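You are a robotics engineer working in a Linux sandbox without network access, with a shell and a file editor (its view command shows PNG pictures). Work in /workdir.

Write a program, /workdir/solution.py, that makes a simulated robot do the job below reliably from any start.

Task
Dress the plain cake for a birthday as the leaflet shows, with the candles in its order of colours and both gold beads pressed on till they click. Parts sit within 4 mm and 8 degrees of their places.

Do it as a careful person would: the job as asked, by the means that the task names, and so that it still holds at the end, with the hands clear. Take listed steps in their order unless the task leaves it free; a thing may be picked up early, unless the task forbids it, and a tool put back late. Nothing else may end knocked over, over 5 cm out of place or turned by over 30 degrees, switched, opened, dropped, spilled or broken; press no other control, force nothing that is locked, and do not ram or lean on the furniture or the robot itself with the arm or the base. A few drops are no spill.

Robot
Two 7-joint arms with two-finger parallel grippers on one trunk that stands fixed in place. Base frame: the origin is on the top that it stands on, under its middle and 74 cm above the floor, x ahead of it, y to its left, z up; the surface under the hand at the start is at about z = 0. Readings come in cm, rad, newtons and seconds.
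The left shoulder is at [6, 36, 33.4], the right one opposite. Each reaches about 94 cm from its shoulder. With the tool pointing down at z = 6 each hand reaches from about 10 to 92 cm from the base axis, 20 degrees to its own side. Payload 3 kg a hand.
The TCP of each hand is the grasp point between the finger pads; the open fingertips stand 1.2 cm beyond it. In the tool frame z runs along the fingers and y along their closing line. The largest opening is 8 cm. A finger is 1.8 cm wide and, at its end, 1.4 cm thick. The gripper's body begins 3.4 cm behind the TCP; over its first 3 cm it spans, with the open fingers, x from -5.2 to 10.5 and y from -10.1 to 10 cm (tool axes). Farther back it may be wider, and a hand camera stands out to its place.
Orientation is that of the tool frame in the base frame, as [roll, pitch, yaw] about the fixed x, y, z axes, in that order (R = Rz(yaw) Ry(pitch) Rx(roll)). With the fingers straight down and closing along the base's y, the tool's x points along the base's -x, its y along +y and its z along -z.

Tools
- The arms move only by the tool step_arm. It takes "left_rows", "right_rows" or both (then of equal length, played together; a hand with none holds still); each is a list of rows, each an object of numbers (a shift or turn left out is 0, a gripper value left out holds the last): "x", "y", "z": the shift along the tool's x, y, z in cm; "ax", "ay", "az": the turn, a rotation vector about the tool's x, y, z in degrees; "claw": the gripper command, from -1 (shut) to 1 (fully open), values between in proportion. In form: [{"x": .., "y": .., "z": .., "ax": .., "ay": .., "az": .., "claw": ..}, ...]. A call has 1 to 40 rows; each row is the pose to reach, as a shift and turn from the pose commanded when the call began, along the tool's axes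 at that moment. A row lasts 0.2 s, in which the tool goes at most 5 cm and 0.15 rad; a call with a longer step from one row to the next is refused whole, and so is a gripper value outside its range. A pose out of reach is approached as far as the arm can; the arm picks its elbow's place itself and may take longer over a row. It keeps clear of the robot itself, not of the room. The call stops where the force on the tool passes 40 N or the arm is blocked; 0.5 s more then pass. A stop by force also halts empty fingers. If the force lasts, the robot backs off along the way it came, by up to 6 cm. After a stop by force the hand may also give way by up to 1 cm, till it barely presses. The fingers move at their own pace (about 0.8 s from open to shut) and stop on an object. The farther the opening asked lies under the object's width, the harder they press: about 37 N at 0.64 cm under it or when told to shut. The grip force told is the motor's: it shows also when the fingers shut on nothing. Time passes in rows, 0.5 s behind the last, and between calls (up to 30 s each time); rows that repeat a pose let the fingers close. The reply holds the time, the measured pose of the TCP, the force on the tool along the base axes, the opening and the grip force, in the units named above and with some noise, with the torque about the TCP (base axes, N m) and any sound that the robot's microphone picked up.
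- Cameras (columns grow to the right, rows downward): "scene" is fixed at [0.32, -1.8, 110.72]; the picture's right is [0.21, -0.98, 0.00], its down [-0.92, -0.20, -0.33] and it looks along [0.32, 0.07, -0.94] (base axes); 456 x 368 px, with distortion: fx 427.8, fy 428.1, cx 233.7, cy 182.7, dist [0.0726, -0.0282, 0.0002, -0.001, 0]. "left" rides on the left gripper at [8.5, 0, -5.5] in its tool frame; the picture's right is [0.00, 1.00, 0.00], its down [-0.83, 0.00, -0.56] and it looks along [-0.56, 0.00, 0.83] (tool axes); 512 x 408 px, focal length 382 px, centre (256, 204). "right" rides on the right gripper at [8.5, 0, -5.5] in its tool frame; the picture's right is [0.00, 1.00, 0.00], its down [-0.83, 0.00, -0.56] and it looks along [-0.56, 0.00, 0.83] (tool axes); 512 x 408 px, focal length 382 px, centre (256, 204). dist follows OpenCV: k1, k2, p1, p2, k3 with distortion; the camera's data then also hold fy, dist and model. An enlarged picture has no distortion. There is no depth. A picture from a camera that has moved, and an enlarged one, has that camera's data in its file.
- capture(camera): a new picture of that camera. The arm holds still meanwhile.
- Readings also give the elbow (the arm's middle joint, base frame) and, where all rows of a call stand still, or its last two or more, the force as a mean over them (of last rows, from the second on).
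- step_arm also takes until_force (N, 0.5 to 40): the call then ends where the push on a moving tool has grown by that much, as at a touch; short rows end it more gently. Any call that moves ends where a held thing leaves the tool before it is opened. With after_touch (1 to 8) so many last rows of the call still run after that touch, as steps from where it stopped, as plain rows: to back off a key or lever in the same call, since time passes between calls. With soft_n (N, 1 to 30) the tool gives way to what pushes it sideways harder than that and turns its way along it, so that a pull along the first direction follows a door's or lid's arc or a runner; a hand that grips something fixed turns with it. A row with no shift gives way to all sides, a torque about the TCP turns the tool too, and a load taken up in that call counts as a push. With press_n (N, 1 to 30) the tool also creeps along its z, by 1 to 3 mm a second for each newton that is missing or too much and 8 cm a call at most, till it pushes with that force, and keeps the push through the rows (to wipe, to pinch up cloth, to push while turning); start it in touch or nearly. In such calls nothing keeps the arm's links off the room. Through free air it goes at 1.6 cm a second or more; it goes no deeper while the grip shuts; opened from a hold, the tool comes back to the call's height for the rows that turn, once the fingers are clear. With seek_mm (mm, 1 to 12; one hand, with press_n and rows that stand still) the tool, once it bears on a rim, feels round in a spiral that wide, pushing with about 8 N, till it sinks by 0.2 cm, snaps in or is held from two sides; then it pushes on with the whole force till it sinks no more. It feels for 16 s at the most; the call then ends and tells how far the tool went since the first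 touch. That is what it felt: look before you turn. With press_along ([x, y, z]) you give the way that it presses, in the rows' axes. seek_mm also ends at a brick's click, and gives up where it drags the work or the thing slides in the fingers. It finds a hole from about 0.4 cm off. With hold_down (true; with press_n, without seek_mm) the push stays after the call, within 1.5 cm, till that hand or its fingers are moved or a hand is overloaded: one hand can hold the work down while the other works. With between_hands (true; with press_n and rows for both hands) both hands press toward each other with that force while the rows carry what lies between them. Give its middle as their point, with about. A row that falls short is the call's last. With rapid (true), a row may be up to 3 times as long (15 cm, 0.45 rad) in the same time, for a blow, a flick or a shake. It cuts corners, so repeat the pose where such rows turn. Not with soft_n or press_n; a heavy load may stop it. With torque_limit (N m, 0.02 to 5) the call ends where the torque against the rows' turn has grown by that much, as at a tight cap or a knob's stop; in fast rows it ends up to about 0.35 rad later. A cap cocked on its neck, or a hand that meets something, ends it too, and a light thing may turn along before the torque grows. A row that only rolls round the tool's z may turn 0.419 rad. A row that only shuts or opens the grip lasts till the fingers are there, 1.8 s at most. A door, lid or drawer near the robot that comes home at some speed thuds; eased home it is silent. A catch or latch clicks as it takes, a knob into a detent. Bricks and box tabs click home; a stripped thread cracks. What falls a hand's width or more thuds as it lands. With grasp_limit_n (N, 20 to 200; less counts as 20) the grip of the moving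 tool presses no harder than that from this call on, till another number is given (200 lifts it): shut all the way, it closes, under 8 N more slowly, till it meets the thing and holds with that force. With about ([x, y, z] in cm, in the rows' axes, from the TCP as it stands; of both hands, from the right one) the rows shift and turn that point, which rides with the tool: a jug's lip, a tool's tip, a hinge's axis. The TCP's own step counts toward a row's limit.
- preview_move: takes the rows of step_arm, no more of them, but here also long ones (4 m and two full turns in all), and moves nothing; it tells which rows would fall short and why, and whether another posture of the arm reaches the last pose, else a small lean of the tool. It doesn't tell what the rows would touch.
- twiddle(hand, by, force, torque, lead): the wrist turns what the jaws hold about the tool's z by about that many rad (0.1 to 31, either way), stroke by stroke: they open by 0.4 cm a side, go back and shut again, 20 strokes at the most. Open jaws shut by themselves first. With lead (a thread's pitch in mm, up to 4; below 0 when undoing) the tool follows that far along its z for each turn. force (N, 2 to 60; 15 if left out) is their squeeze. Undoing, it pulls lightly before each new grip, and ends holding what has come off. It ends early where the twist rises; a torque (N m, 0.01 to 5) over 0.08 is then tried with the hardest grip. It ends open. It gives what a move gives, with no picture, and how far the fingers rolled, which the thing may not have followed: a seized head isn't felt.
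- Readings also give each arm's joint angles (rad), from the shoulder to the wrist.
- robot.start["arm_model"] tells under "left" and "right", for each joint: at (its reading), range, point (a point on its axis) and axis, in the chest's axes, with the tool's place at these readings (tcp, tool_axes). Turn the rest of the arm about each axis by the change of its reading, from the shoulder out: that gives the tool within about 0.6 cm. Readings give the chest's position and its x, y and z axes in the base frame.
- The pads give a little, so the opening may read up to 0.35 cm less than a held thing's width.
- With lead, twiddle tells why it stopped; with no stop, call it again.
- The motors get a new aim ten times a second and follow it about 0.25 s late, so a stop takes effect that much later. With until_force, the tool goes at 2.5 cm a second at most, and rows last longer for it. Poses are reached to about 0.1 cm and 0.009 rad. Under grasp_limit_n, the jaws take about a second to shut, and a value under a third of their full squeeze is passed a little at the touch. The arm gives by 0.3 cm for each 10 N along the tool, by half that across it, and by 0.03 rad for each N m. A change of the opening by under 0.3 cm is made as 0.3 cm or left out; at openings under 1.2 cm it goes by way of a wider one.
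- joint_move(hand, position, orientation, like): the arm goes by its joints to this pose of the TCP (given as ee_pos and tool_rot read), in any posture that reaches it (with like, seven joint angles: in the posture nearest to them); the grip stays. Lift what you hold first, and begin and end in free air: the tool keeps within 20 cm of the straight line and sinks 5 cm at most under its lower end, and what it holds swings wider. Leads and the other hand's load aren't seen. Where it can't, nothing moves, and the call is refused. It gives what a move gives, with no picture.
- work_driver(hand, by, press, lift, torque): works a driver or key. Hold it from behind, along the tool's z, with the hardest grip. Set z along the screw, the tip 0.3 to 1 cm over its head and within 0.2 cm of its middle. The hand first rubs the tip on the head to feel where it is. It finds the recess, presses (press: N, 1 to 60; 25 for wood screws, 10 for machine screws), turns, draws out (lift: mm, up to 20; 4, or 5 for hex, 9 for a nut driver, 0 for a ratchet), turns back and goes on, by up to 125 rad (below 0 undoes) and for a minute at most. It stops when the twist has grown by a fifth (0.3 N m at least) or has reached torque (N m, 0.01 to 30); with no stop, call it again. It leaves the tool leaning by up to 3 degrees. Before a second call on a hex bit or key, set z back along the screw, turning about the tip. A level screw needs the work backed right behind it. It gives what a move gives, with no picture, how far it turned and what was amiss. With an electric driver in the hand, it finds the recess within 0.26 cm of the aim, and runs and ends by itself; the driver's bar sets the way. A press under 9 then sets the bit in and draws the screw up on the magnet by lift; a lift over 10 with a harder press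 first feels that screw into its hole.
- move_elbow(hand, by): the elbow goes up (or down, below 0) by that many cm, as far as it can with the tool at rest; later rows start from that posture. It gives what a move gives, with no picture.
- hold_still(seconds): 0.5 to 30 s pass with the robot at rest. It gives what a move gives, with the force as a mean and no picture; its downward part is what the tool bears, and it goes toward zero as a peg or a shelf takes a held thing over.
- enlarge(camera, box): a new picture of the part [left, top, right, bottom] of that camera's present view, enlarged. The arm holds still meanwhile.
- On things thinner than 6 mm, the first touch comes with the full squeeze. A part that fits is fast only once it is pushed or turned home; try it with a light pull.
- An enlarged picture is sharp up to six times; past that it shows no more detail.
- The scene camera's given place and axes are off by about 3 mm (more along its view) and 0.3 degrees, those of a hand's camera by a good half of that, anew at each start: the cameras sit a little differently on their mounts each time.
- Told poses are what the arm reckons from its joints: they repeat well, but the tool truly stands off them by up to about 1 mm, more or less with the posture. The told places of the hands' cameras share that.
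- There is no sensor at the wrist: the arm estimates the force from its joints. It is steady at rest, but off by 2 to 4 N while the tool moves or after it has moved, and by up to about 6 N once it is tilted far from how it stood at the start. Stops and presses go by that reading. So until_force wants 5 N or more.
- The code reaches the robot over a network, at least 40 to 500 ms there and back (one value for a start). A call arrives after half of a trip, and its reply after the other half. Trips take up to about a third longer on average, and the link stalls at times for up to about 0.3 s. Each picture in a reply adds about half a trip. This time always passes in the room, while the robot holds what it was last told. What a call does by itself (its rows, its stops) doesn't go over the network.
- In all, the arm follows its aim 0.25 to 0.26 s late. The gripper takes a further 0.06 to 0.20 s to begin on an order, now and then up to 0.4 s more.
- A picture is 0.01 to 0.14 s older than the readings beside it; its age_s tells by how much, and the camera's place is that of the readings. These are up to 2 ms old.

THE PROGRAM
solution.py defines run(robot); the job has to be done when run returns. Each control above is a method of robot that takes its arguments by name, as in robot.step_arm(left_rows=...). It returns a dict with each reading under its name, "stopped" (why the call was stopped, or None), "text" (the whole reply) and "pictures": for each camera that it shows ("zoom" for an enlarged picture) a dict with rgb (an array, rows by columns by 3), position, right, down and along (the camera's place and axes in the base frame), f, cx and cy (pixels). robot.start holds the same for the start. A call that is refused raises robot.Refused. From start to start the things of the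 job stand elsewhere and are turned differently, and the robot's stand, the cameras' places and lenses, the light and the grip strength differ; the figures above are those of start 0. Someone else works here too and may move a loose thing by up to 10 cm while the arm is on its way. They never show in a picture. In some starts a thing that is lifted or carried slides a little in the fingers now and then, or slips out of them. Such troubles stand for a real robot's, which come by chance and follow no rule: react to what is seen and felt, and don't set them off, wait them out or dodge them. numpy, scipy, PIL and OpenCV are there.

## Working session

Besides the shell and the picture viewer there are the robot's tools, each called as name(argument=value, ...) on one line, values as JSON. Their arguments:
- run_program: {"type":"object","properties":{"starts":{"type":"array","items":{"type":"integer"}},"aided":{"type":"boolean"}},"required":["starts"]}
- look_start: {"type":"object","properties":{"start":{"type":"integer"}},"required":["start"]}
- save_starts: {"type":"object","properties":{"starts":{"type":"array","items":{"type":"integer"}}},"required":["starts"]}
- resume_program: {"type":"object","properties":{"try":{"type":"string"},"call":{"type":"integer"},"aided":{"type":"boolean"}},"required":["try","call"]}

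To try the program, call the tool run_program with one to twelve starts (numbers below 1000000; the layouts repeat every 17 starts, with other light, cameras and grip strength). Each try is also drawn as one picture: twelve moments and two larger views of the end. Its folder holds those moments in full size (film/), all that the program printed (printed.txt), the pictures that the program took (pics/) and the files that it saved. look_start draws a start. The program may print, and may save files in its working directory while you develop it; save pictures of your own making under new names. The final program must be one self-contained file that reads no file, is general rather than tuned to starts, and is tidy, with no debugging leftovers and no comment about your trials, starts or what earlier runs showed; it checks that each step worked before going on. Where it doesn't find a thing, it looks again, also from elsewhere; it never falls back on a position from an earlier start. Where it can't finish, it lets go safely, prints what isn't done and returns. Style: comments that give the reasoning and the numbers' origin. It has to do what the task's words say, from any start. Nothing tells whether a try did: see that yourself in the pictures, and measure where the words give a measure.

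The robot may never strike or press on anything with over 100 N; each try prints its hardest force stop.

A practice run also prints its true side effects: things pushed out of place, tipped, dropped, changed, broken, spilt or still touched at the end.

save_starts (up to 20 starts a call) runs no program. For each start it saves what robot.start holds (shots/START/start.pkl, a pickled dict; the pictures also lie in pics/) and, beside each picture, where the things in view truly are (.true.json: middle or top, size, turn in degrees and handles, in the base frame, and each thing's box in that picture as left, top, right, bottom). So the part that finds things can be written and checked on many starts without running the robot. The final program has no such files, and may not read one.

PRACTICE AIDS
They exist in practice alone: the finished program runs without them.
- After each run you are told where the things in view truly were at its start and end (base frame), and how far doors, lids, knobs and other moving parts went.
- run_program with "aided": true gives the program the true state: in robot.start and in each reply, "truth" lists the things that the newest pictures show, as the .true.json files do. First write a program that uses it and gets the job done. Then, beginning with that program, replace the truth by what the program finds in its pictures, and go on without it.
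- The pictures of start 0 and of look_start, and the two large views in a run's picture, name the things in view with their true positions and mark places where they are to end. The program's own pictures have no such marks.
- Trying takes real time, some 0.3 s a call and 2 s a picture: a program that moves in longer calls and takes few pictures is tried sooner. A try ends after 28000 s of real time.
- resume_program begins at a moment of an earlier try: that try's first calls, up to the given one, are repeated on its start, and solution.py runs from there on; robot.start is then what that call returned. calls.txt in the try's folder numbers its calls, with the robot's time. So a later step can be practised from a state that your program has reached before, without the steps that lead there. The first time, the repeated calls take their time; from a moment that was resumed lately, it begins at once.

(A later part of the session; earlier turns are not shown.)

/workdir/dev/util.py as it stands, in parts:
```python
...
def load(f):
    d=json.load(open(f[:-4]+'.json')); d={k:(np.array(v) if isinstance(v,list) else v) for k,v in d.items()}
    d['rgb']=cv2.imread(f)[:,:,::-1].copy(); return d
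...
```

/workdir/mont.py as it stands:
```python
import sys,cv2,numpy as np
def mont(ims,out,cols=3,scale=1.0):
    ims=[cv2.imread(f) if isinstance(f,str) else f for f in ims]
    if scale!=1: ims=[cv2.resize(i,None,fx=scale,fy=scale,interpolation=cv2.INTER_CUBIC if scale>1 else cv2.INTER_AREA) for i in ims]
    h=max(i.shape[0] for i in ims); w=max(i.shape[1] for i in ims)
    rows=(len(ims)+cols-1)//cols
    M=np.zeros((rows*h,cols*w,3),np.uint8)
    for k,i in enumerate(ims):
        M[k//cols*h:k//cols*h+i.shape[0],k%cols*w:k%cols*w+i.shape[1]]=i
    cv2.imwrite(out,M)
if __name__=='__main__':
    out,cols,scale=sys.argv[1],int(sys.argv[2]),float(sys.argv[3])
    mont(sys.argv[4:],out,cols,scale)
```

```bash
cd /workdir; ls; ls runs; cat dev/base0.py dev/kin0.py dev/util.py
```

```text
dev
last.sh
mont.py
pics
runs
shots
solution.py
start0
v
002_start1
003_start0
004_start0
005_start0
006_start0
007_start0
008_start0
009_start0
010_start0
011_start0
012_start0
013_start17
013_start18
013_start19
013_start20
013_start21
013_start22
013_start23
013_start24
013_start25
import numpy as np, pickle, time, os, sys
from scipy.spatial.transform import Rotation as Rot
np.set_printoptions(precision=3, suppress=True, linewidth=150)
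def unit(v):
    v=np.asarray(v,float); return v/np.linalg.norm(v)
def tool_rot(yaw, pitch):
    """yaw 0: camera on the robot's side; pitch>0: fingers lean toward the direction the camera looks"""
    R0=np.diag([-1.,1,-1])
    return Rot.from_euler('z',yaw,degrees=True).as_matrix()@Rot.from_euler('y',-pitch,degrees=True).as_matrix()@R0
CAMP=np.array([8.5,0,-5.5]); CAMA=unit([-0.5625,0,0.8268])
class Arm:
    def __init__(s,robot,side):
        s.r=robot; s.side=side; s.read(robot.start); s.cp,s.cR=s.p.copy(),s.R.copy()
    def read(s,r):
        s.p=np.array(r[s.side+'_ee_pos'],float); s.R=Rot.from_euler('xyz',r[s.side+'_tool_rot']).as_matrix()
        s.q=np.array(r[s.side+'_joint angles']); s.F=np.array(r[s.side+'_wrist_force']); s.w=r[s.side+'_gripper_width']; s.last=r
    def go(s,p=None,R=None,claw=None,step=4.0,hold=0,**kw):
        p=s.cp if p is None else np.array(p,float); R=s.cR if R is None else R
        d=s.cR.T@(p-s.cp); rv=Rot.from_matrix(s.cR.T@R).as_rotvec()
        n=int(max(1,np.ceil(np.linalg.norm(d)/step),np.ceil(np.linalg.norm(rv)/0.13)))
        rows=[]
        for i in list(range(1,n+1))+[n]*hold:
            a=d*i/n; b=np.degrees(rv)*i/n
            row=dict(x=a[0],y=a[1],z=a[2],ax=b[0],ay=b[1],az=b[2]); row={k:float(v) for k,v in row.items()}
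            if claw is not None: row['claw']=claw
            rows.append(row)
        r=s.r.step_arm(**{s.side+'_rows':rows},**kw); s.read(r)
        s.cp,s.cR=p.copy(),R.copy()
        snd=[l for l in r['text'].split('\n') if not l.startswith(('left','right','chest','time','stops so'))]
        if kw or snd or np.linalg.norm(s.p-p)>0.15: print(s.side[0],'go',p,'err',s.p-p,'F',s.F,'w',s.w,r[s.side+'_grasp_force'],snd)
        if r['stopped']: s.cp,s.cR=s.p.copy(),s.R.copy()
        return r
    def look(s,target,yaw,pitch,dist):
        R=tool_rot(yaw,pitch)
        return s.go(np.array(target)-R@(CAMP+CAMA*dist),R,hold=1)
    def cap(s): return s.r.capture(camera=s.side)['pictures'][s.side]
    def zoom(s,k,c=(256,204)):
        return s.r.enlarge(camera=s.side,box=[int(c[0]-256/k),int(c[1]-204/k),int(c[0]+256/k),int(c[1]+204/k)])['pictures']['zoom']
def Rz(a):
    a=np.asarray(a,float); c,s,o=np.cos(a),np.sin(a),np.zeros_like(a)
    return np.stack([c,-s,o,s,c,o,o,o,o+1],-1).reshape(a.shape+(3,3))
def Ry(a):
    a=np.asarray(a,float); c,s,o=np.cos(a),np.sin(a),np.zeros_like(a)
    return np.stack([c,o,s,o,o+1,o,-s,o,c],-1).reshape(a.shape+(3,3))
UPPER=np.array([8.25,0,31.6]); FORE=np.array([-8.25,0,38.4]); WRIST=np.array([-8.8,0,20.7])
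LIM=np.array([[-2.86234, 2.86234], [-1.72788, 1.72788], [-2.86234, 2.86234], [0.10472, 3.03687], [-2.86234, 2.86234], [-0.57596, 3.12414], [-3.64774, 2.07694]])
def sgn(side): return np.array([-1,1,-1,1,-1,1,-1.]) if side=='left' else np.ones(7)
def sh(side): return np.array([6,36. if side=='left' else -36,33.39])
def fk(side,q):
    q=np.asarray(q)*sgn(side)
    R3=Rz(q[...,0])@Ry(q[...,1])@Rz(q[...,2]); E=sh(side)+R3@UPPER
    R4=R3@Ry(q[...,3]); W=E+R4@FORE
    R6=R4@Rz(q[...,4])@Ry(q[...,5])
    return W+R6@WRIST, R6@Rz(q[...,6]), E, W
def ik(side,p,R,n=120):
    q7=np.linspace(LIM[6,0],LIM[6,1],n)*sgn(side)[6]
    R6=R@Rz(-q7); d=p-R6@WRIST-sh(side); v=np.einsum('nij,ni->nj',R6,d)
    a,b=np.linalg.norm(UPPER),np.linalg.norm(FORE)
    with np.errstate(invalid='ignore'):
        q4=np.arccos(((d*d).sum(1)-a*a-b*b)/(2*a*b))+np.arctan2(UPPER[0],UPPER[2])-np.arctan2(FORE[0],FORE[2])
        u=Ry(-q4)@UPPER+FORE
        s=np.arcsin(-v[:,1]/u[:,0])
    out=[]
    for q5 in (s,np.where(s>0,np.pi-s,-np.pi-s)):
        q6=np.arctan2(u[:,0]*np.cos(q5),u[:,2])-np.arctan2(v[:,0],v[:,2]); q6=(q6+1.8)%(2*np.pi)-1.8
        R3=R6@Ry(-q6)@Rz(-q5)@Ry(-q4)
        for k in (1,-1):
            q2=k*np.arccos(np.clip(R3[:,2,2],-1,1)); q1=np.arctan2(k*R3[:,1,2],k*R3[:,0,2]); q3=np.arctan2(k*R3[:,2,1],-k*R3[:,2,0])
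            out.append(np.stack([q1,q2,q3,q4,q5,q6,q7],1))
    q=np.vstack(out)*sgn(side)
    return q[((q>LIM[:,0]+0.05)&(q<LIM[:,1]-0.05)).all(1)]
def best_ik(side,p,R):
    q=ik(side,np.array(p,float),R,400)
    q=q[(abs(q[:,2])<1.3)&(abs(q[:,4])<2.2)]
    if not len(q): return None
    _,_,E,W=fk(side,q)
    m=np.minimum(q-LIM[:,0],LIM[:,1]-q)
    c=(0.02/m).sum(1)+0.1*(q[:,0]**2+q[:,2]**2+q[:,4]**2)-0.05*E[:,2]
    return q[np.argmin(c)]
def jm(s,p,R,q=None):
    if q is None: q=best_ik(s.side,p,R)
    if q is None: raise RuntimeError('NO IK %s %s'%(s.side,p))
    try: r=s.r.joint_move(hand=s.side,position=[float(x) for x in p],orientation=[float(x) for x in Rot.from_matrix(R).as_euler('xyz')],like=[float(x) for x in q])
    except s.r.Refused as e:
        raise
    s.read(r); s.cp,s.cR=np.array(p,float),R.copy()
    if r['stopped']: print('jm stop',r['stopped'])
    return True
def jlook(s,target,yaw,pitch,dist):
    R=tool_rot(yaw,pitch)
    return jm(s,np.array(target)-R@(CAMP+CAMA*dist),R)
Arm.jm=jm; Arm.jlook=jlook
def proj(pic,P):
    d=np.asarray(P)-pic['position']; z=d@pic['along']
    return np.stack([pic['cx']+pic['f']*(d@pic['right'])/z,pic['cy']+pic['f']*(d@pic['down'])/z],-1)
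def zat(s,P,k):
    d=s.R.T@(np.asarray(P)-s.p)-CAMP; dn=np.array([-CAMA[2],0,CAMA[0]]); z=d@CAMA
    u=np.clip(256+381.5*d[1]/z,256/k,512-256/k); v=np.clip(204+381.5*(d@dn)/z,204/k,408-204/k)
    r=s.r.enlarge(camera=s.side,box=[int(u-256/k),int(v-204/k),int(u+256/k),int(v+204/k)])
    s.truth=r.get('truth'); return r['pictures']['zoom']
Arm.zat=zat
def tr(robot,name,near=None):
    T=robot.capture(camera='scene')['truth']
    T=T['things'] if isinstance(T,dict) else T
    for t in T:
        if name in t['name']: print('   TRUTH',t['name'],t['centre'],t.get('yaw'),t.get('tilt'))
def ptr(s,name,near=None):
    T=s.truth; T=T['things'] if isinstance(T,dict) else T
    for t in T:
        if name in t['name'] and (near is None or np.linalg.norm(np.array(t['centre'])-near)<3.5): print('   TRUTH',t['name'],t['centre'],t.get('yaw'),t.get('tilt'))
Arm.ptr=ptr
def up(d): return np.array([0,0,d*1.0])
def cake_pt(x,y,z=7.8,c=(33.9,4.0),yaw=-179):
    return np.array([c[0],c[1],z])+Rz(np.radians(yaw))@np.array([x,y,0.])
import numpy as np, cv2, json, glob, pickle, sys, os
sys.path.insert(0,'/workdir')
from mont import mont
np.set_printoptions(precision=3, suppress=True, linewidth=150)
def load(f):
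    d=json.load(open(f[:-4]+'.json')); d={k:(np.array(v) if isinstance(v,list) else v) for k,v in d.items()}
    d['rgb']=cv2.imread(f)[:,:,::-1].copy(); return d
def proj(pic,P):
    d=np.asarray(P)-pic['position']; z=d@pic['along']
    return np.stack([pic['cx']+pic['f']*(d@pic['right'])/z,pic['cy']+pic['f']*(d@pic['down'])/z],-1)
def ray(pic,uv):
    uv=np.asarray(uv,float)
    d=((uv[...,0:1]-pic['cx'])*pic['right']+(uv[...,1:2]-pic['cy'])*pic['down'])/pic['f']+pic['along']
    return d/np.linalg.norm(d,axis=-1,keepdims=True)
def onz(pic,uv,z):
    d=ray(pic,uv); return pic['position']+d*((z-pic['position'][2])/d[...,2:3])
def lastrun():
    return sorted(glob.glob('/workdir/runs/*'),key=lambda s:int(os.path.basename(s).split('_')[0]))[-1]
```

```bash
cd /workdir; sed -n '/^def run/,$p' solution.py; cat mont.py last.sh
```

```text
def run(robot):
    L=Arm(robot,'left'); Rr=Arm(robot,'right'); data=[]; seen={}
    def note(tag,s,r):
        T=r.get('truth'); T=T['things'] if isinstance(T,dict) else T
        for t in T: seen[(t['name'],tuple(t['centre']))]=t
        data.append(dict(tag=tag,side=s.side,pic=list(r['pictures'].values())[0],p=s.p,R=s.R,w=s.w,truth=T))
    def cap(tag,s): note(tag,s,robot.capture(camera=s.side))
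    def zoom(tag,s,k,uv):
        u=np.clip(uv[0],256/k,512-256/k); v=np.clip(uv[1],204/k,408-204/k)
        note(tag,s,robot.enlarge(camera=s.side,box=[int(u-256/k),int(v-204/k),int(u+256/k),int(v+204/k)]))
    def parts(s,names):
        pic=data[-1]['pic']
        for (n,c),t in list(seen.items()):
            if n in names: zoom(n+str(list(c)),s,3 if 'banner' in n else 6,proj(pic,c))
    L.go(L.cp+up(14)); Rr.go(Rr.cp+up(14))
    L.jlook([38,32,0],0,-34.2,55); Rr.jlook([36,-28,0],0,-34.2,55)
    for s,names in ((L,['candle holder']),(Rr,['pole bead','birthday banner'])):
        cap('survey',s); parts(s,names)
        zoom('fingerL',s,4,(64,357)); zoom('fingerR',s,4,(448,357))
    Rr.jlook([36,2,0],0,-34.2,55); cap('survey',Rr)
    c=[k[1] for k in seen if 'plain cake' in k[0]][0]
    zoom('cake',Rr,2.2,proj(data[-1]['pic'],[c[0],c[1],7.5]))
    Rr.jlook([57,0,12],0,8,48); cap('leaflet',Rr); zoom('leaflet2',Rr,2,(220,150))
    pickle.dump((data,seen),open('data.pkl','wb'))
import sys,cv2,numpy as np
def mont(ims,out,cols=3,scale=1.0):
    ims=[cv2.imread(f) if isinstance(f,str) else f for f in ims]
    if scale!=1: ims=[cv2.resize(i,None,fx=scale,fy=scale,interpolation=cv2.INTER_CUBIC if scale>1 else cv2.INTER_AREA) for i in ims]
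    h=max(i.shape[0] for i in ims); w=max(i.shape[1] for i in ims)
    rows=(len(ims)+cols-1)//cols
    M=np.zeros((rows*h,cols*w,3),np.uint8)
    for k,i in enumerate(ims):
        M[k//cols*h:k//cols*h+i.shape[0],k%cols*w:k%cols*w+i.shape[1]]=i
    cv2.imwrite(out,M)
if __name__=='__main__':
    out,cols,scale=sys.argv[1],int(sys.argv[2]),float(sys.argv[3])
    mont(sys.argv[4:],out,cols,scale)
ls -d /workdir/runs/* | sort -t/ -k4 -n | tail -1
```

run_program(starts=[26,27,28,29,30,31,32,33], aided=true)

```text
start 26: the program ran to its end; ended at 16 s after 24 calls; force stops 0; side effects: none; picture: runs/014_start26/film.png
truly, at the start (base frame, cm): iced plain cake middle [26.1, 4.0, 3.8], turned 91.0 degrees; candle holder middle [30.1, 47.4, 1.9], turned -173.0 degrees; red candle middle [33.5, 27.1, 4.4], turned -90.0 degrees; candle holder middle [28.6, 30.6, 2.7], turned -41.0 degrees; yellow candle middle [33.5, 40.3, 4.4], turned -90.0 degrees; candle holder middle [29.7, 41.7, 2.7], turned 133.0 degrees; green candle middle [33.5, 22.7, 4.4], turned -90.0 degrees; candle holder middle [26.1, 19.0, 1.4], turned -160.0 degrees; blue candle middle [33.5, 31.5, 4.4], turned -90.0 degrees; candle holder middle [43.9, 19.0, 1.9], turned -169.0 degrees; purple candle middle [33.5, 35.9, 4.4], turned -90.0 degrees; banner pole middle [40.1, -22.2, 8.4], turned -95.0 degrees; banner pole middle [39.3, -32.2, 8.4], turned -95.0 degrees; birthday banner middle [32.9, -36.6, 2.3], turned 80.0 degrees; pole bead middle [19.9, -12.5, 0.8], turned 108.0 degrees; pole bead middle [21.3, -24.7, 1.7], turned 60.0 degrees
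truly, at the end (base frame, cm): iced plain cake middle [26.1, 4.0, 3.8], turned 91.0 degrees; candle holder middle [30.1, 47.4, 1.9], turned -173.0 degrees; red candle middle [33.5, 27.1, 4.4], turned -90.0 degrees; candle holder middle [28.6, 30.6, 2.7], turned -41.0 degrees; yellow candle middle [33.5, 40.3, 4.4], turned -90.0 degrees; candle holder middle [29.7, 41.7, 2.7], turned 133.0 degrees; green candle middle [33.5, 22.7, 4.4], turned -90.0 degrees; candle holder middle [26.1, 19.0, 1.4], turned -160.0 degrees; blue candle middle [33.5, 31.5, 4.4], turned -90.0 degrees; candle holder middle [43.9, 19.0, 1.9], turned -169.0 degrees; purple candle middle [33.5, 35.9, 4.4], turned -90.0 degrees; banner pole middle [40.1, -22.2, 8.4], turned -95.0 degrees; birthday cake leaflet middle [57.7, -0.7, 13.3], turned -90.0 degrees

start 27: the program ran to its end; ended at 19 s after 24 calls; force stops 0; side effects: none; picture: runs/014_start27/film.png
truly, at the start (base frame, cm): iced plain cake middle [32.2, -2.7, 3.8], turned -87.0 degrees; candle holder middle [40.3, 31.4, 2.7], turned -103.0 degrees; red candle middle [33.5, 22.1, 4.4], turned -90.0 degrees; candle holder middle [27.7, 28.0, 1.9], turned -33.0 degrees; yellow candle middle [33.5, 35.3, 4.4], turned -90.0 degrees; candle holder middle [29.1, 32.6, 2.7], turned 9.0 degrees; green candle middle [33.5, 17.7, 4.4], turned -90.0 degrees; candle holder middle [30.3, 24.7, 2.7], turned 176.0 degrees; blue candle middle [33.5, 26.5, 4.4], turned -90.0 degrees; candle holder middle [20.8, 20.5, 2.7], turned -124.0 degrees; purple candle middle [33.5, 30.9, 4.4], turned -90.0 degrees; banner pole middle [38.1, -28.6, 8.4], turned -98.0 degrees; banner pole middle [36.8, -38.5, 8.4],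 turned -98.0 degrees; pole bead middle [30.1, -41.0, 1.7], turned 180.0 degrees; birthday cake leaflet middle [57.3, -1.9, 13.3], turned -91.0 degrees; candle board middle [29.5, 26.5, 1.6], turned -90.0 degrees
truly, at the end (base frame, cm): iced plain cake middle [32.2, -2.7, 3.8], turned -87.0 degrees; candle holder middle [40.3, 31.4, 2.7], turned -103.0 degrees; red candle middle [33.5, 22.1, 4.4], turned -90.0 degrees; candle holder middle [27.7, 28.0, 1.9], turned -33.0 degrees; yellow candle middle [33.5, 35.3, 4.4], turned -90.0 degrees; candle holder middle [29.1, 32.6, 2.7], turned 9.0 degrees; green candle middle [33.5, 17.7, 4.4], turned -90.0 degrees; candle holder middle [30.3, 24.7, 2.7], turned 176.0 degrees; blue candle middle [33.5, 26.5, 4.4], turned -90.0 degrees; candle holder middle [20.8, 20.5, 2.7], turned -124.0 degrees; purple candle middle [33.5, 30.9, 4.4], turned -90.0 degrees; banner pole middle [38.1, -28.6, 8.4], turned -98.0 degrees; banner pole middle [36.8, -38.5, 8.4], turned -98.0 degrees; birthday banner middle [19.6, -42.5, 2.3], turned 44.0 degrees; pole bead middle [11.1, -16.9, 0.9], turned 48.0 degrees; pole bead middle [30.1, -41.0, 1.7], turned 180.0 degrees

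start 28: the program ran to its end; ended at 12 s after 24 calls; force stops 0; side effects: none; picture: runs/014_start28/film.png
truly, at the start (base frame, cm): iced plain cake middle [30.5, 3.5, 3.8], turned -90.0 degrees; candle holder middle [28.4, 41.8, 1.9], turned 73.0 degrees; red candle middle [33.5, 27.1, 4.4], turned -90.0 degrees; candle holder middle [38.8, 30.7, 2.7], turned -96.0 degrees; yellow candle middle [33.5, 40.3, 4.4], turned -90.0 degrees; candle holder middle [39.0, 45.0, 1.9], turned 2.0 degrees; green candle middle [33.5, 22.7, 4.4], turned -90.0 degrees; candle holder middle [21.6, 19.5, 2.7], turned 25.0 degrees; blue candle middle [33.5, 31.5, 4.4], turned -90.0 degrees; candle holder middle [29.2, 28.8, 2.7], turned 25.0 degrees; purple candle middle [33.5, 35.9, 4.4], turned -90.0 degrees; banner pole middle [36.5, -19.5, 8.4], turned -90.0 degrees; banner pole middle [36.5, -29.5, 8.4], turned -90.0 degrees; birthday banner middle [27.9, -16.1, 2.3], turned -120.0 degrees; pole bead middle [20.6, -17.0, 1.7], turned -54.0 degrees; pole bead middle [42.7, -9.1, 0.9], turned 101.0 degrees
truly, at the end (base frame, cm): iced plain cake middle [30.5, 3.5, 3.8], turned -90.0 degrees; candle holder middle [28.4, 41.8, 1.9], turned 73.0 degrees; red candle middle [33.5, 27.1, 4.4], turned -90.0 degrees; candle holder middle [38.8, 30.7, 2.7], turned -96.0 degrees; yellow candle middle [33.5, 40.3, 4.4], turned -90.0 degrees; candle holder middle [39.0, 45.0, 1.9], turned 2.0 degrees; green candle middle [33.5, 22.7, 4.4], turned -90.0 degrees; candle holder middle [21.6, 19.5, 2.7], turned 25.0 degrees; blue candle middle [33.5, 31.5, 4.4], turned -90.0 degrees; candle holder middle [29.2, 28.8, 2.7], turned 25.0 degrees; purple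 candle middle [33.5, 35.9, 4.4], turned -90.0 degrees; banner pole middle [36.5, -19.5, 8.4], turned -90.0 degrees; banner pole middle [36.5, -29.5, 8.4], turned -90.0 degrees; pole bead middle [42.7, -9.1, 0.9], turned 101.0 degrees; birthday cake leaflet middle [54.8, -4.7, 13.3], turned -91.0 degrees

start 29: the program ran to its end; ended at 20 s after 24 calls; force stops 0; side effects: none; picture: runs/014_start29/film.png
truly, at the start (base frame, cm): iced plain cake middle [36.2, -0.2, 3.8], turned -87.0 degrees; candle holder middle [28.9, 39.9, 1.9], turned 141.0 degrees; red candle middle [39.5, 23.5, 4.4], turned -84.0 degrees; candle holder middle [32.0, 36.1, 1.9], turned 36.0 degrees; yellow candle middle [38.2, 36.6, 4.4], turned -84.0 degrees; candle holder middle [34.4, 39.7, 2.7], turned 124.0 degrees; green candle middle [40.0, 19.1, 4.4], turned -84.0 degrees; candle holder middle [25.0, 31.0, 2.7], turned -9.0 degrees; blue candle middle [39.1, 27.9, 4.4], turned -84.0 degrees; candle holder middle [33.2, 24.0, 1.9], turned 7.0 degrees; purple candle middle [38.6, 32.3, 4.4], turned -84.0 degrees; banner pole middle [43.6, -24.4, 8.4], turned -91.0 degrees; banner pole middle [43.4, -34.4, 8.4], turned -91.0 degrees; birthday banner middle [37.0, -36.8, 2.3], turned 103.0 degrees; birthday cake leaflet middle [61.7, -1.8, 13.3], turned -87.0 degrees; banner board middle [36.5, -29.3, 1.6], turned -91.0 degrees
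truly, at the end (base frame, cm): iced plain cake middle [36.2, -0.2, 3.8], turned -87.0 degrees; candle holder middle [28.9, 39.9, 1.9], turned 141.0 degrees; red candle middle [39.5, 23.5, 4.4], turned -84.0 degrees; candle holder middle [32.0, 36.1, 1.9], turned 36.0 degrees; yellow candle middle [38.2, 36.6, 4.4], turned -84.0 degrees; candle holder middle [34.4, 39.7, 2.7], turned 124.0 degrees; green candle middle [40.0, 19.1, 4.4], turned -84.0 degrees; candle holder middle [25.0, 31.0, 2.7], turned -9.0 degrees; blue candle middle [39.1, 27.9, 4.4], turned -84.0 degrees; candle holder middle [33.2, 24.0, 1.9], turned 7.0 degrees; purple candle middle [38.6, 32.3, 4.4], turned -84.0 degrees; banner pole middle [43.6, -24.4, 8.4], turned -91.0 degrees; banner pole middle [43.4, -34.4, 8.4], turned -91.0 degrees; birthday banner middle [37.0, -36.8, 2.3], turned 103.0 degrees; birthday cake leaflet middle [61.7, -1.8, 13.3], turned -87.0 degrees
l go [62.55 30.71 47.09] err [-0.06  0.04 -0.01] F [ 0.1  1.8 -1.4] w 7.99 0.2 ['head pan, tilt: [0.049, 1.105]']
r go [ 61.29 -21.66  40.99] err [-0.05 -0.01  0.04] F [ 0.9  1.  -1.8] w 7.99 0.0 ['head pan, tilt: [0.049, 1.105]']

start 30: the program ran to its end; ended at 12 s after 24 calls; force stops 0; side effects: none; picture: runs/014_start30/film.png
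truly, at the start (base frame, cm): iced plain cake middle [35.7, -0.8, 3.8], turned -90.0 degrees; candle holder middle [40.0, 41.9, 1.9], turned -177.0 degrees; red candle middle [38.9, 21.8, 4.4], turned -87.0 degrees; candle holder middle [45.8, 33.5, 2.7], turned -71.0 degrees; yellow candle middle [38.2, 35.0, 4.4], turned -87.0 degrees; candle holder middle [42.7, 27.8, 2.7], turned -177.0 degrees; green candle middle [39.2, 17.4, 4.4], turned -87.0 degrees; candle holder middle [43.5, 20.3, 2.7], turned -31.0 degrees; blue candle middle [38.7, 26.2, 4.4], turned -87.0 degrees; candle holder middle [33.0, 23.0, 2.7], turned -140.0 degrees; purple candle middle [38.5, 30.6, 4.4], turned -87.0 degrees; banner pole middle [43.1, -26.0, 8.4], turned -102.0 degrees; banner pole middle [41.1, -35.8, 8.4], turned -102.0 degrees; birthday banner middle [36.8, -30.2, 2.3], turned -90.0 degrees; pole bead middle [22.3, -20.3, 0.9], turned 68.0 degrees; pole bead middle [26.2, -37.9, 1.7], turned 76.0 degrees
truly, at the end (base frame, cm): iced plain cake middle [35.7, -0.8, 3.8], turned -90.0 degrees; candle holder middle [40.0, 41.9, 1.9], turned -177.0 degrees; red candle middle [38.9, 21.8, 4.4], turned -87.0 degrees; candle holder middle [45.8, 33.5, 2.7], turned -71.0 degrees; yellow candle middle [38.2, 35.0, 4.4], turned -87.0 degrees; candle holder middle [42.7, 27.8, 2.7], turned -177.0 degrees; green candle middle [39.2, 17.4, 4.4], turned -87.0 degrees; candle holder middle [43.5, 20.3, 2.7], turned -31.0 degrees; blue candle middle [38.7, 26.2, 4.4], turned -87.0 degrees; candle holder middle [33.0, 23.0, 2.7], turned -140.0 degrees; purple candle middle [38.5, 30.6, 4.4], turned -87.0 degrees; banner pole middle [43.1, -26.0, 8.4], turned -102.0 degrees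; banner pole middle [41.1, -35.8, 8.4], turned -102.0 degrees; birthday banner middle [36.8, -30.2, 2.3], turned -90.0 degrees; pole bead middle [26.2, -37.9, 1.7], turned 76.0 degrees; birthday cake leaflet middle [61.1, -1.3, 13.3], turned -90.0 degrees

start 31: the program ran to its end; ended at 14 s after 24 calls; force stops 0; side effects: none; picture: runs/014_start31/film.png
truly, at the start (base frame, cm): iced plain cake middle [27.3, -0.6, 3.8], turned -84.0 degrees; candle holder middle [42.3, 37.2, 2.7], turned -178.0 degrees; red candle middle [38.5, 22.1, 4.4], turned -90.0 degrees; candle holder middle [26.8, 41.3, 1.9], turned 53.0 degrees; yellow candle middle [38.5, 35.3, 4.4], turned -90.0 degrees; candle holder middle [45.1, 28.8, 2.7], turned -102.0 degrees; green candle middle [38.5, 17.7, 4.4], turned -90.0 degrees; candle holder middle [24.5, 15.0, 2.7], turned -83.0 degrees; blue candle middle [38.5, 26.5, 4.4], turned -90.0 degrees; candle holder middle [23.5, 34.4, 2.7], turned -58.0 degrees; purple candle middle [38.5, 30.9, 4.4], turned -90.0 degrees; banner pole middle [42.4, -24.5, 8.4], turned -92.0 degrees; banner pole middle [42.2, -34.5, 8.4], turned -92.0 degrees; birthday banner middle [36.9, -40.6, 2.3], turned 88.0 degrees; pole bead middle [15.9, -18.5, 0.9], turned 70.0 degrees; pole bead middle [25.2, -29.5, 1.7], turned 29.0 degrees
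truly, at the end (base frame, cm): iced plain cake middle [27.3, -0.6, 3.8], turned -84.0 degrees; candle holder middle [42.3, 37.2, 2.7], turned -178.0 degrees; red candle middle [38.5, 22.1, 4.4], turned -90.0 degrees; candle holder middle [26.8, 41.3, 1.9], turned 53.0 degrees; yellow candle middle [38.5, 35.3, 4.4], turned -90.0 degrees; candle holder middle [45.1, 28.8, 2.7], turned -102.0 degrees; green candle middle [38.5, 17.7, 4.4], turned -90.0 degrees; candle holder middle [24.5, 15.0, 2.7], turned -83.0 degrees; blue candle middle [38.5, 26.5, 4.4], turned -90.0 degrees; candle holder middle [23.5, 34.4, 2.7], turned -58.0 degrees; purple candle middle [38.5, 30.9, 4.4], turned -90.0 degrees; banner pole middle [42.4, -24.5, 8.4], turned -92.0 degrees; banner pole middle [42.2, -34.5, 8.4], turned -92.0 degrees; birthday banner middle [36.9, -40.6, 2.3], turned 88.0 degrees; birthday cake leaflet middle [59.6, -8.2, 13.3], turned -91.0 degrees

start 32: the program ran to its end; ended at 13 s after 24 calls; force stops 0; side effects: none; picture: runs/014_start32/film.png
truly, at the start (base frame, cm): iced plain cake middle [35.5, 8.5, 3.8], turned -90.0 degrees; candle holder middle [43.1, 42.9, 2.7], turned 60.0 degrees; red candle middle [38.5, 32.1, 4.4], turned -90.0 degrees; yellow candle middle [38.5, 45.3, 4.4], turned -90.0 degrees; candle holder middle [33.2, 41.9, 1.9], turned -91.0 degrees; green candle middle [38.5, 27.7, 4.4], turned -90.0 degrees; candle holder middle [26.8, 23.5, 1.9], turned 168.0 degrees; blue candle middle [38.5, 36.5, 4.4], turned -90.0 degrees; candle holder middle [43.5, 28.6, 2.7], turned -2.0 degrees; purple candle middle [38.5, 40.9, 4.4], turned -90.0 degrees; banner pole middle [41.5, -14.5, 8.4], turned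 -90.0 degrees; banner pole middle [41.5, -24.5, 8.4], turned -90.0 degrees; pole bead middle [17.3, -7.4, 0.8], turned 94.0 degrees; birthday cake leaflet middle [60.7, 15.4, 13.3], turned -93.0 degrees; candle board middle [34.5, 36.5, 1.6], turned -90.0 degrees; banner board middle [34.5, -19.5, 1.6], turned -90.0 degrees
truly, at the end (base frame, cm): iced plain cake middle [35.5, 8.5, 3.8], turned -90.0 degrees; candle holder middle [43.1, 42.9, 2.7], turned 60.0 degrees; red candle middle [38.5, 32.1, 4.4], turned -90.0 degrees; candle holder middle [33.1, 53.8, 1.1], turned 93.0 degrees; yellow candle middle [38.5, 45.3, 4.4], turned -90.0 degrees; candle holder middle [33.2, 41.9, 1.9], turned -91.0 degrees; green candle middle [38.5, 27.7, 4.4], turned -90.0 degrees; candle holder middle [26.8, 23.5, 1.9], turned 168.0 degrees; blue candle middle [38.5, 36.5, 4.4], turned -90.0 degrees; candle holder middle [43.5, 28.6, 2.7], turned -2.0 degrees; purple candle middle [38.5, 40.9, 4.4], turned -90.0 degrees; banner pole middle [41.5, -14.5, 8.4], turned -90.0 degrees; banner pole middle [41.5, -24.5, 8.4], turned -90.0 degrees; pole bead middle [17.3, -7.4, 0.8], turned 94.0 degrees; birthday cake leaflet middle [60.7, 15.4, 13.3], turned -93.0 degrees

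start 33: the program ran to its end; ended at 13 s after 24 calls; force stops 0; side effects: none; picture: runs/014_start33/film.png
truly, at the start (base frame, cm): iced plain cake middle [36.0, 7.8, 3.8], turned -95.0 degrees; candle holder middle [33.0, 43.3, 2.7], turned -95.0 degrees; red candle middle [38.5, 32.1, 4.4], turned -90.0 degrees; candle holder middle [34.4, 51.4, 1.9], turned -71.0 degrees; yellow candle middle [38.5, 45.3, 4.4], turned -90.0 degrees; candle holder middle [42.9, 37.0, 2.7], turned -138.0 degrees; green candle middle [38.5, 27.7, 4.4], turned -90.0 degrees; candle holder middle [46.1, 23.7, 1.9], turned -54.0 degrees; blue candle middle [38.5, 36.5, 4.4], turned -90.0 degrees; candle holder middle [42.0, 33.3, 1.9], turned 60.0 degrees; purple candle middle [38.5, 40.9, 4.4], turned -90.0 degrees; banner pole middle [41.9, -20.0, 8.4], turned -97.0 degrees; banner pole middle [40.8, -29.9, 8.4], turned -97.0 degrees; birthday banner middle [27.6, -25.0, 2.3], turned 156.0 degrees; pole bead middle [21.2, -11.3, 0.9], turned -161.0 degrees; pole bead middle [23.0, -30.3, 1.7], turned -39.0 degrees
truly, at the end (base frame, cm): iced plain cake middle [36.0, 7.8, 3.8], turned -95.0 degrees; candle holder middle [33.0, 43.3, 2.7], turned -95.0 degrees; red candle middle [38.5, 32.1, 4.4], turned -90.0 degrees; candle holder middle [34.4, 51.4, 1.9], turned -71.0 degrees; yellow candle middle [38.5, 45.3, 4.4], turned -90.0 degrees; candle holder middle [42.9, 37.0, 2.7], turned -138.0 degrees; green candle middle [38.5, 27.7, 4.4], turned -90.0 degrees; candle holder middle [46.1, 23.7, 1.9], turned -54.0 degrees; blue candle middle [38.5, 36.5, 4.4], turned -90.0 degrees; candle holder middle [42.0, 33.3, 1.9], turned 60.0 degrees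; purple candle middle [38.5, 40.9, 4.4], turned -90.0 degrees; banner pole middle [41.9, -20.0, 8.4], turned -97.0 degrees; banner pole middle [40.8, -29.9, 8.4], turned -97.0 degrees; birthday banner middle [27.6, -25.0, 2.3], turned 156.0 degrees; pole bead middle [21.2, -11.3, 0.9], turned -161.0 degrees
```

```bash
cd /workdir; mkdir -p data; for d in runs/013_start* runs/014_start*; do s=${d##*start}; cp $d/data.pkl data/L$((s-17)).pkl; done; ls data
cat > dev/ds.py <<'E'
import sys; sys.path.insert(0,'/workdir/dev')
from util import *
def ds(i): return pickle.load(open('/workdir/data/L%d.pkl'%i,'rb'))
def bgr(p): return np.ascontiguousarray(p['rgb'][:,:,::-1])
E
cat > dev/v1.py <<'E'
from ds import *
ims=[]
for i in range(17):
    data,seen=ds(i)
    ims.append(bgr([d for d in data if d['tag']=='leaflet'][0]['pic']))
mont(ims[:9],'v/a.png',3,1); mont(ims[9:],'v/b.png',3,1)
E
python3 dev/v1.py
```

```text
L0.pkl
L1.pkl
L10.pkl
L11.pkl
L12.pkl
L13.pkl
L14.pkl
L15.pkl
L16.pkl
L2.pkl
L3.pkl
L4.pkl
L5.pkl
L6.pkl
L7.pkl
L8.pkl
L9.pkl
```

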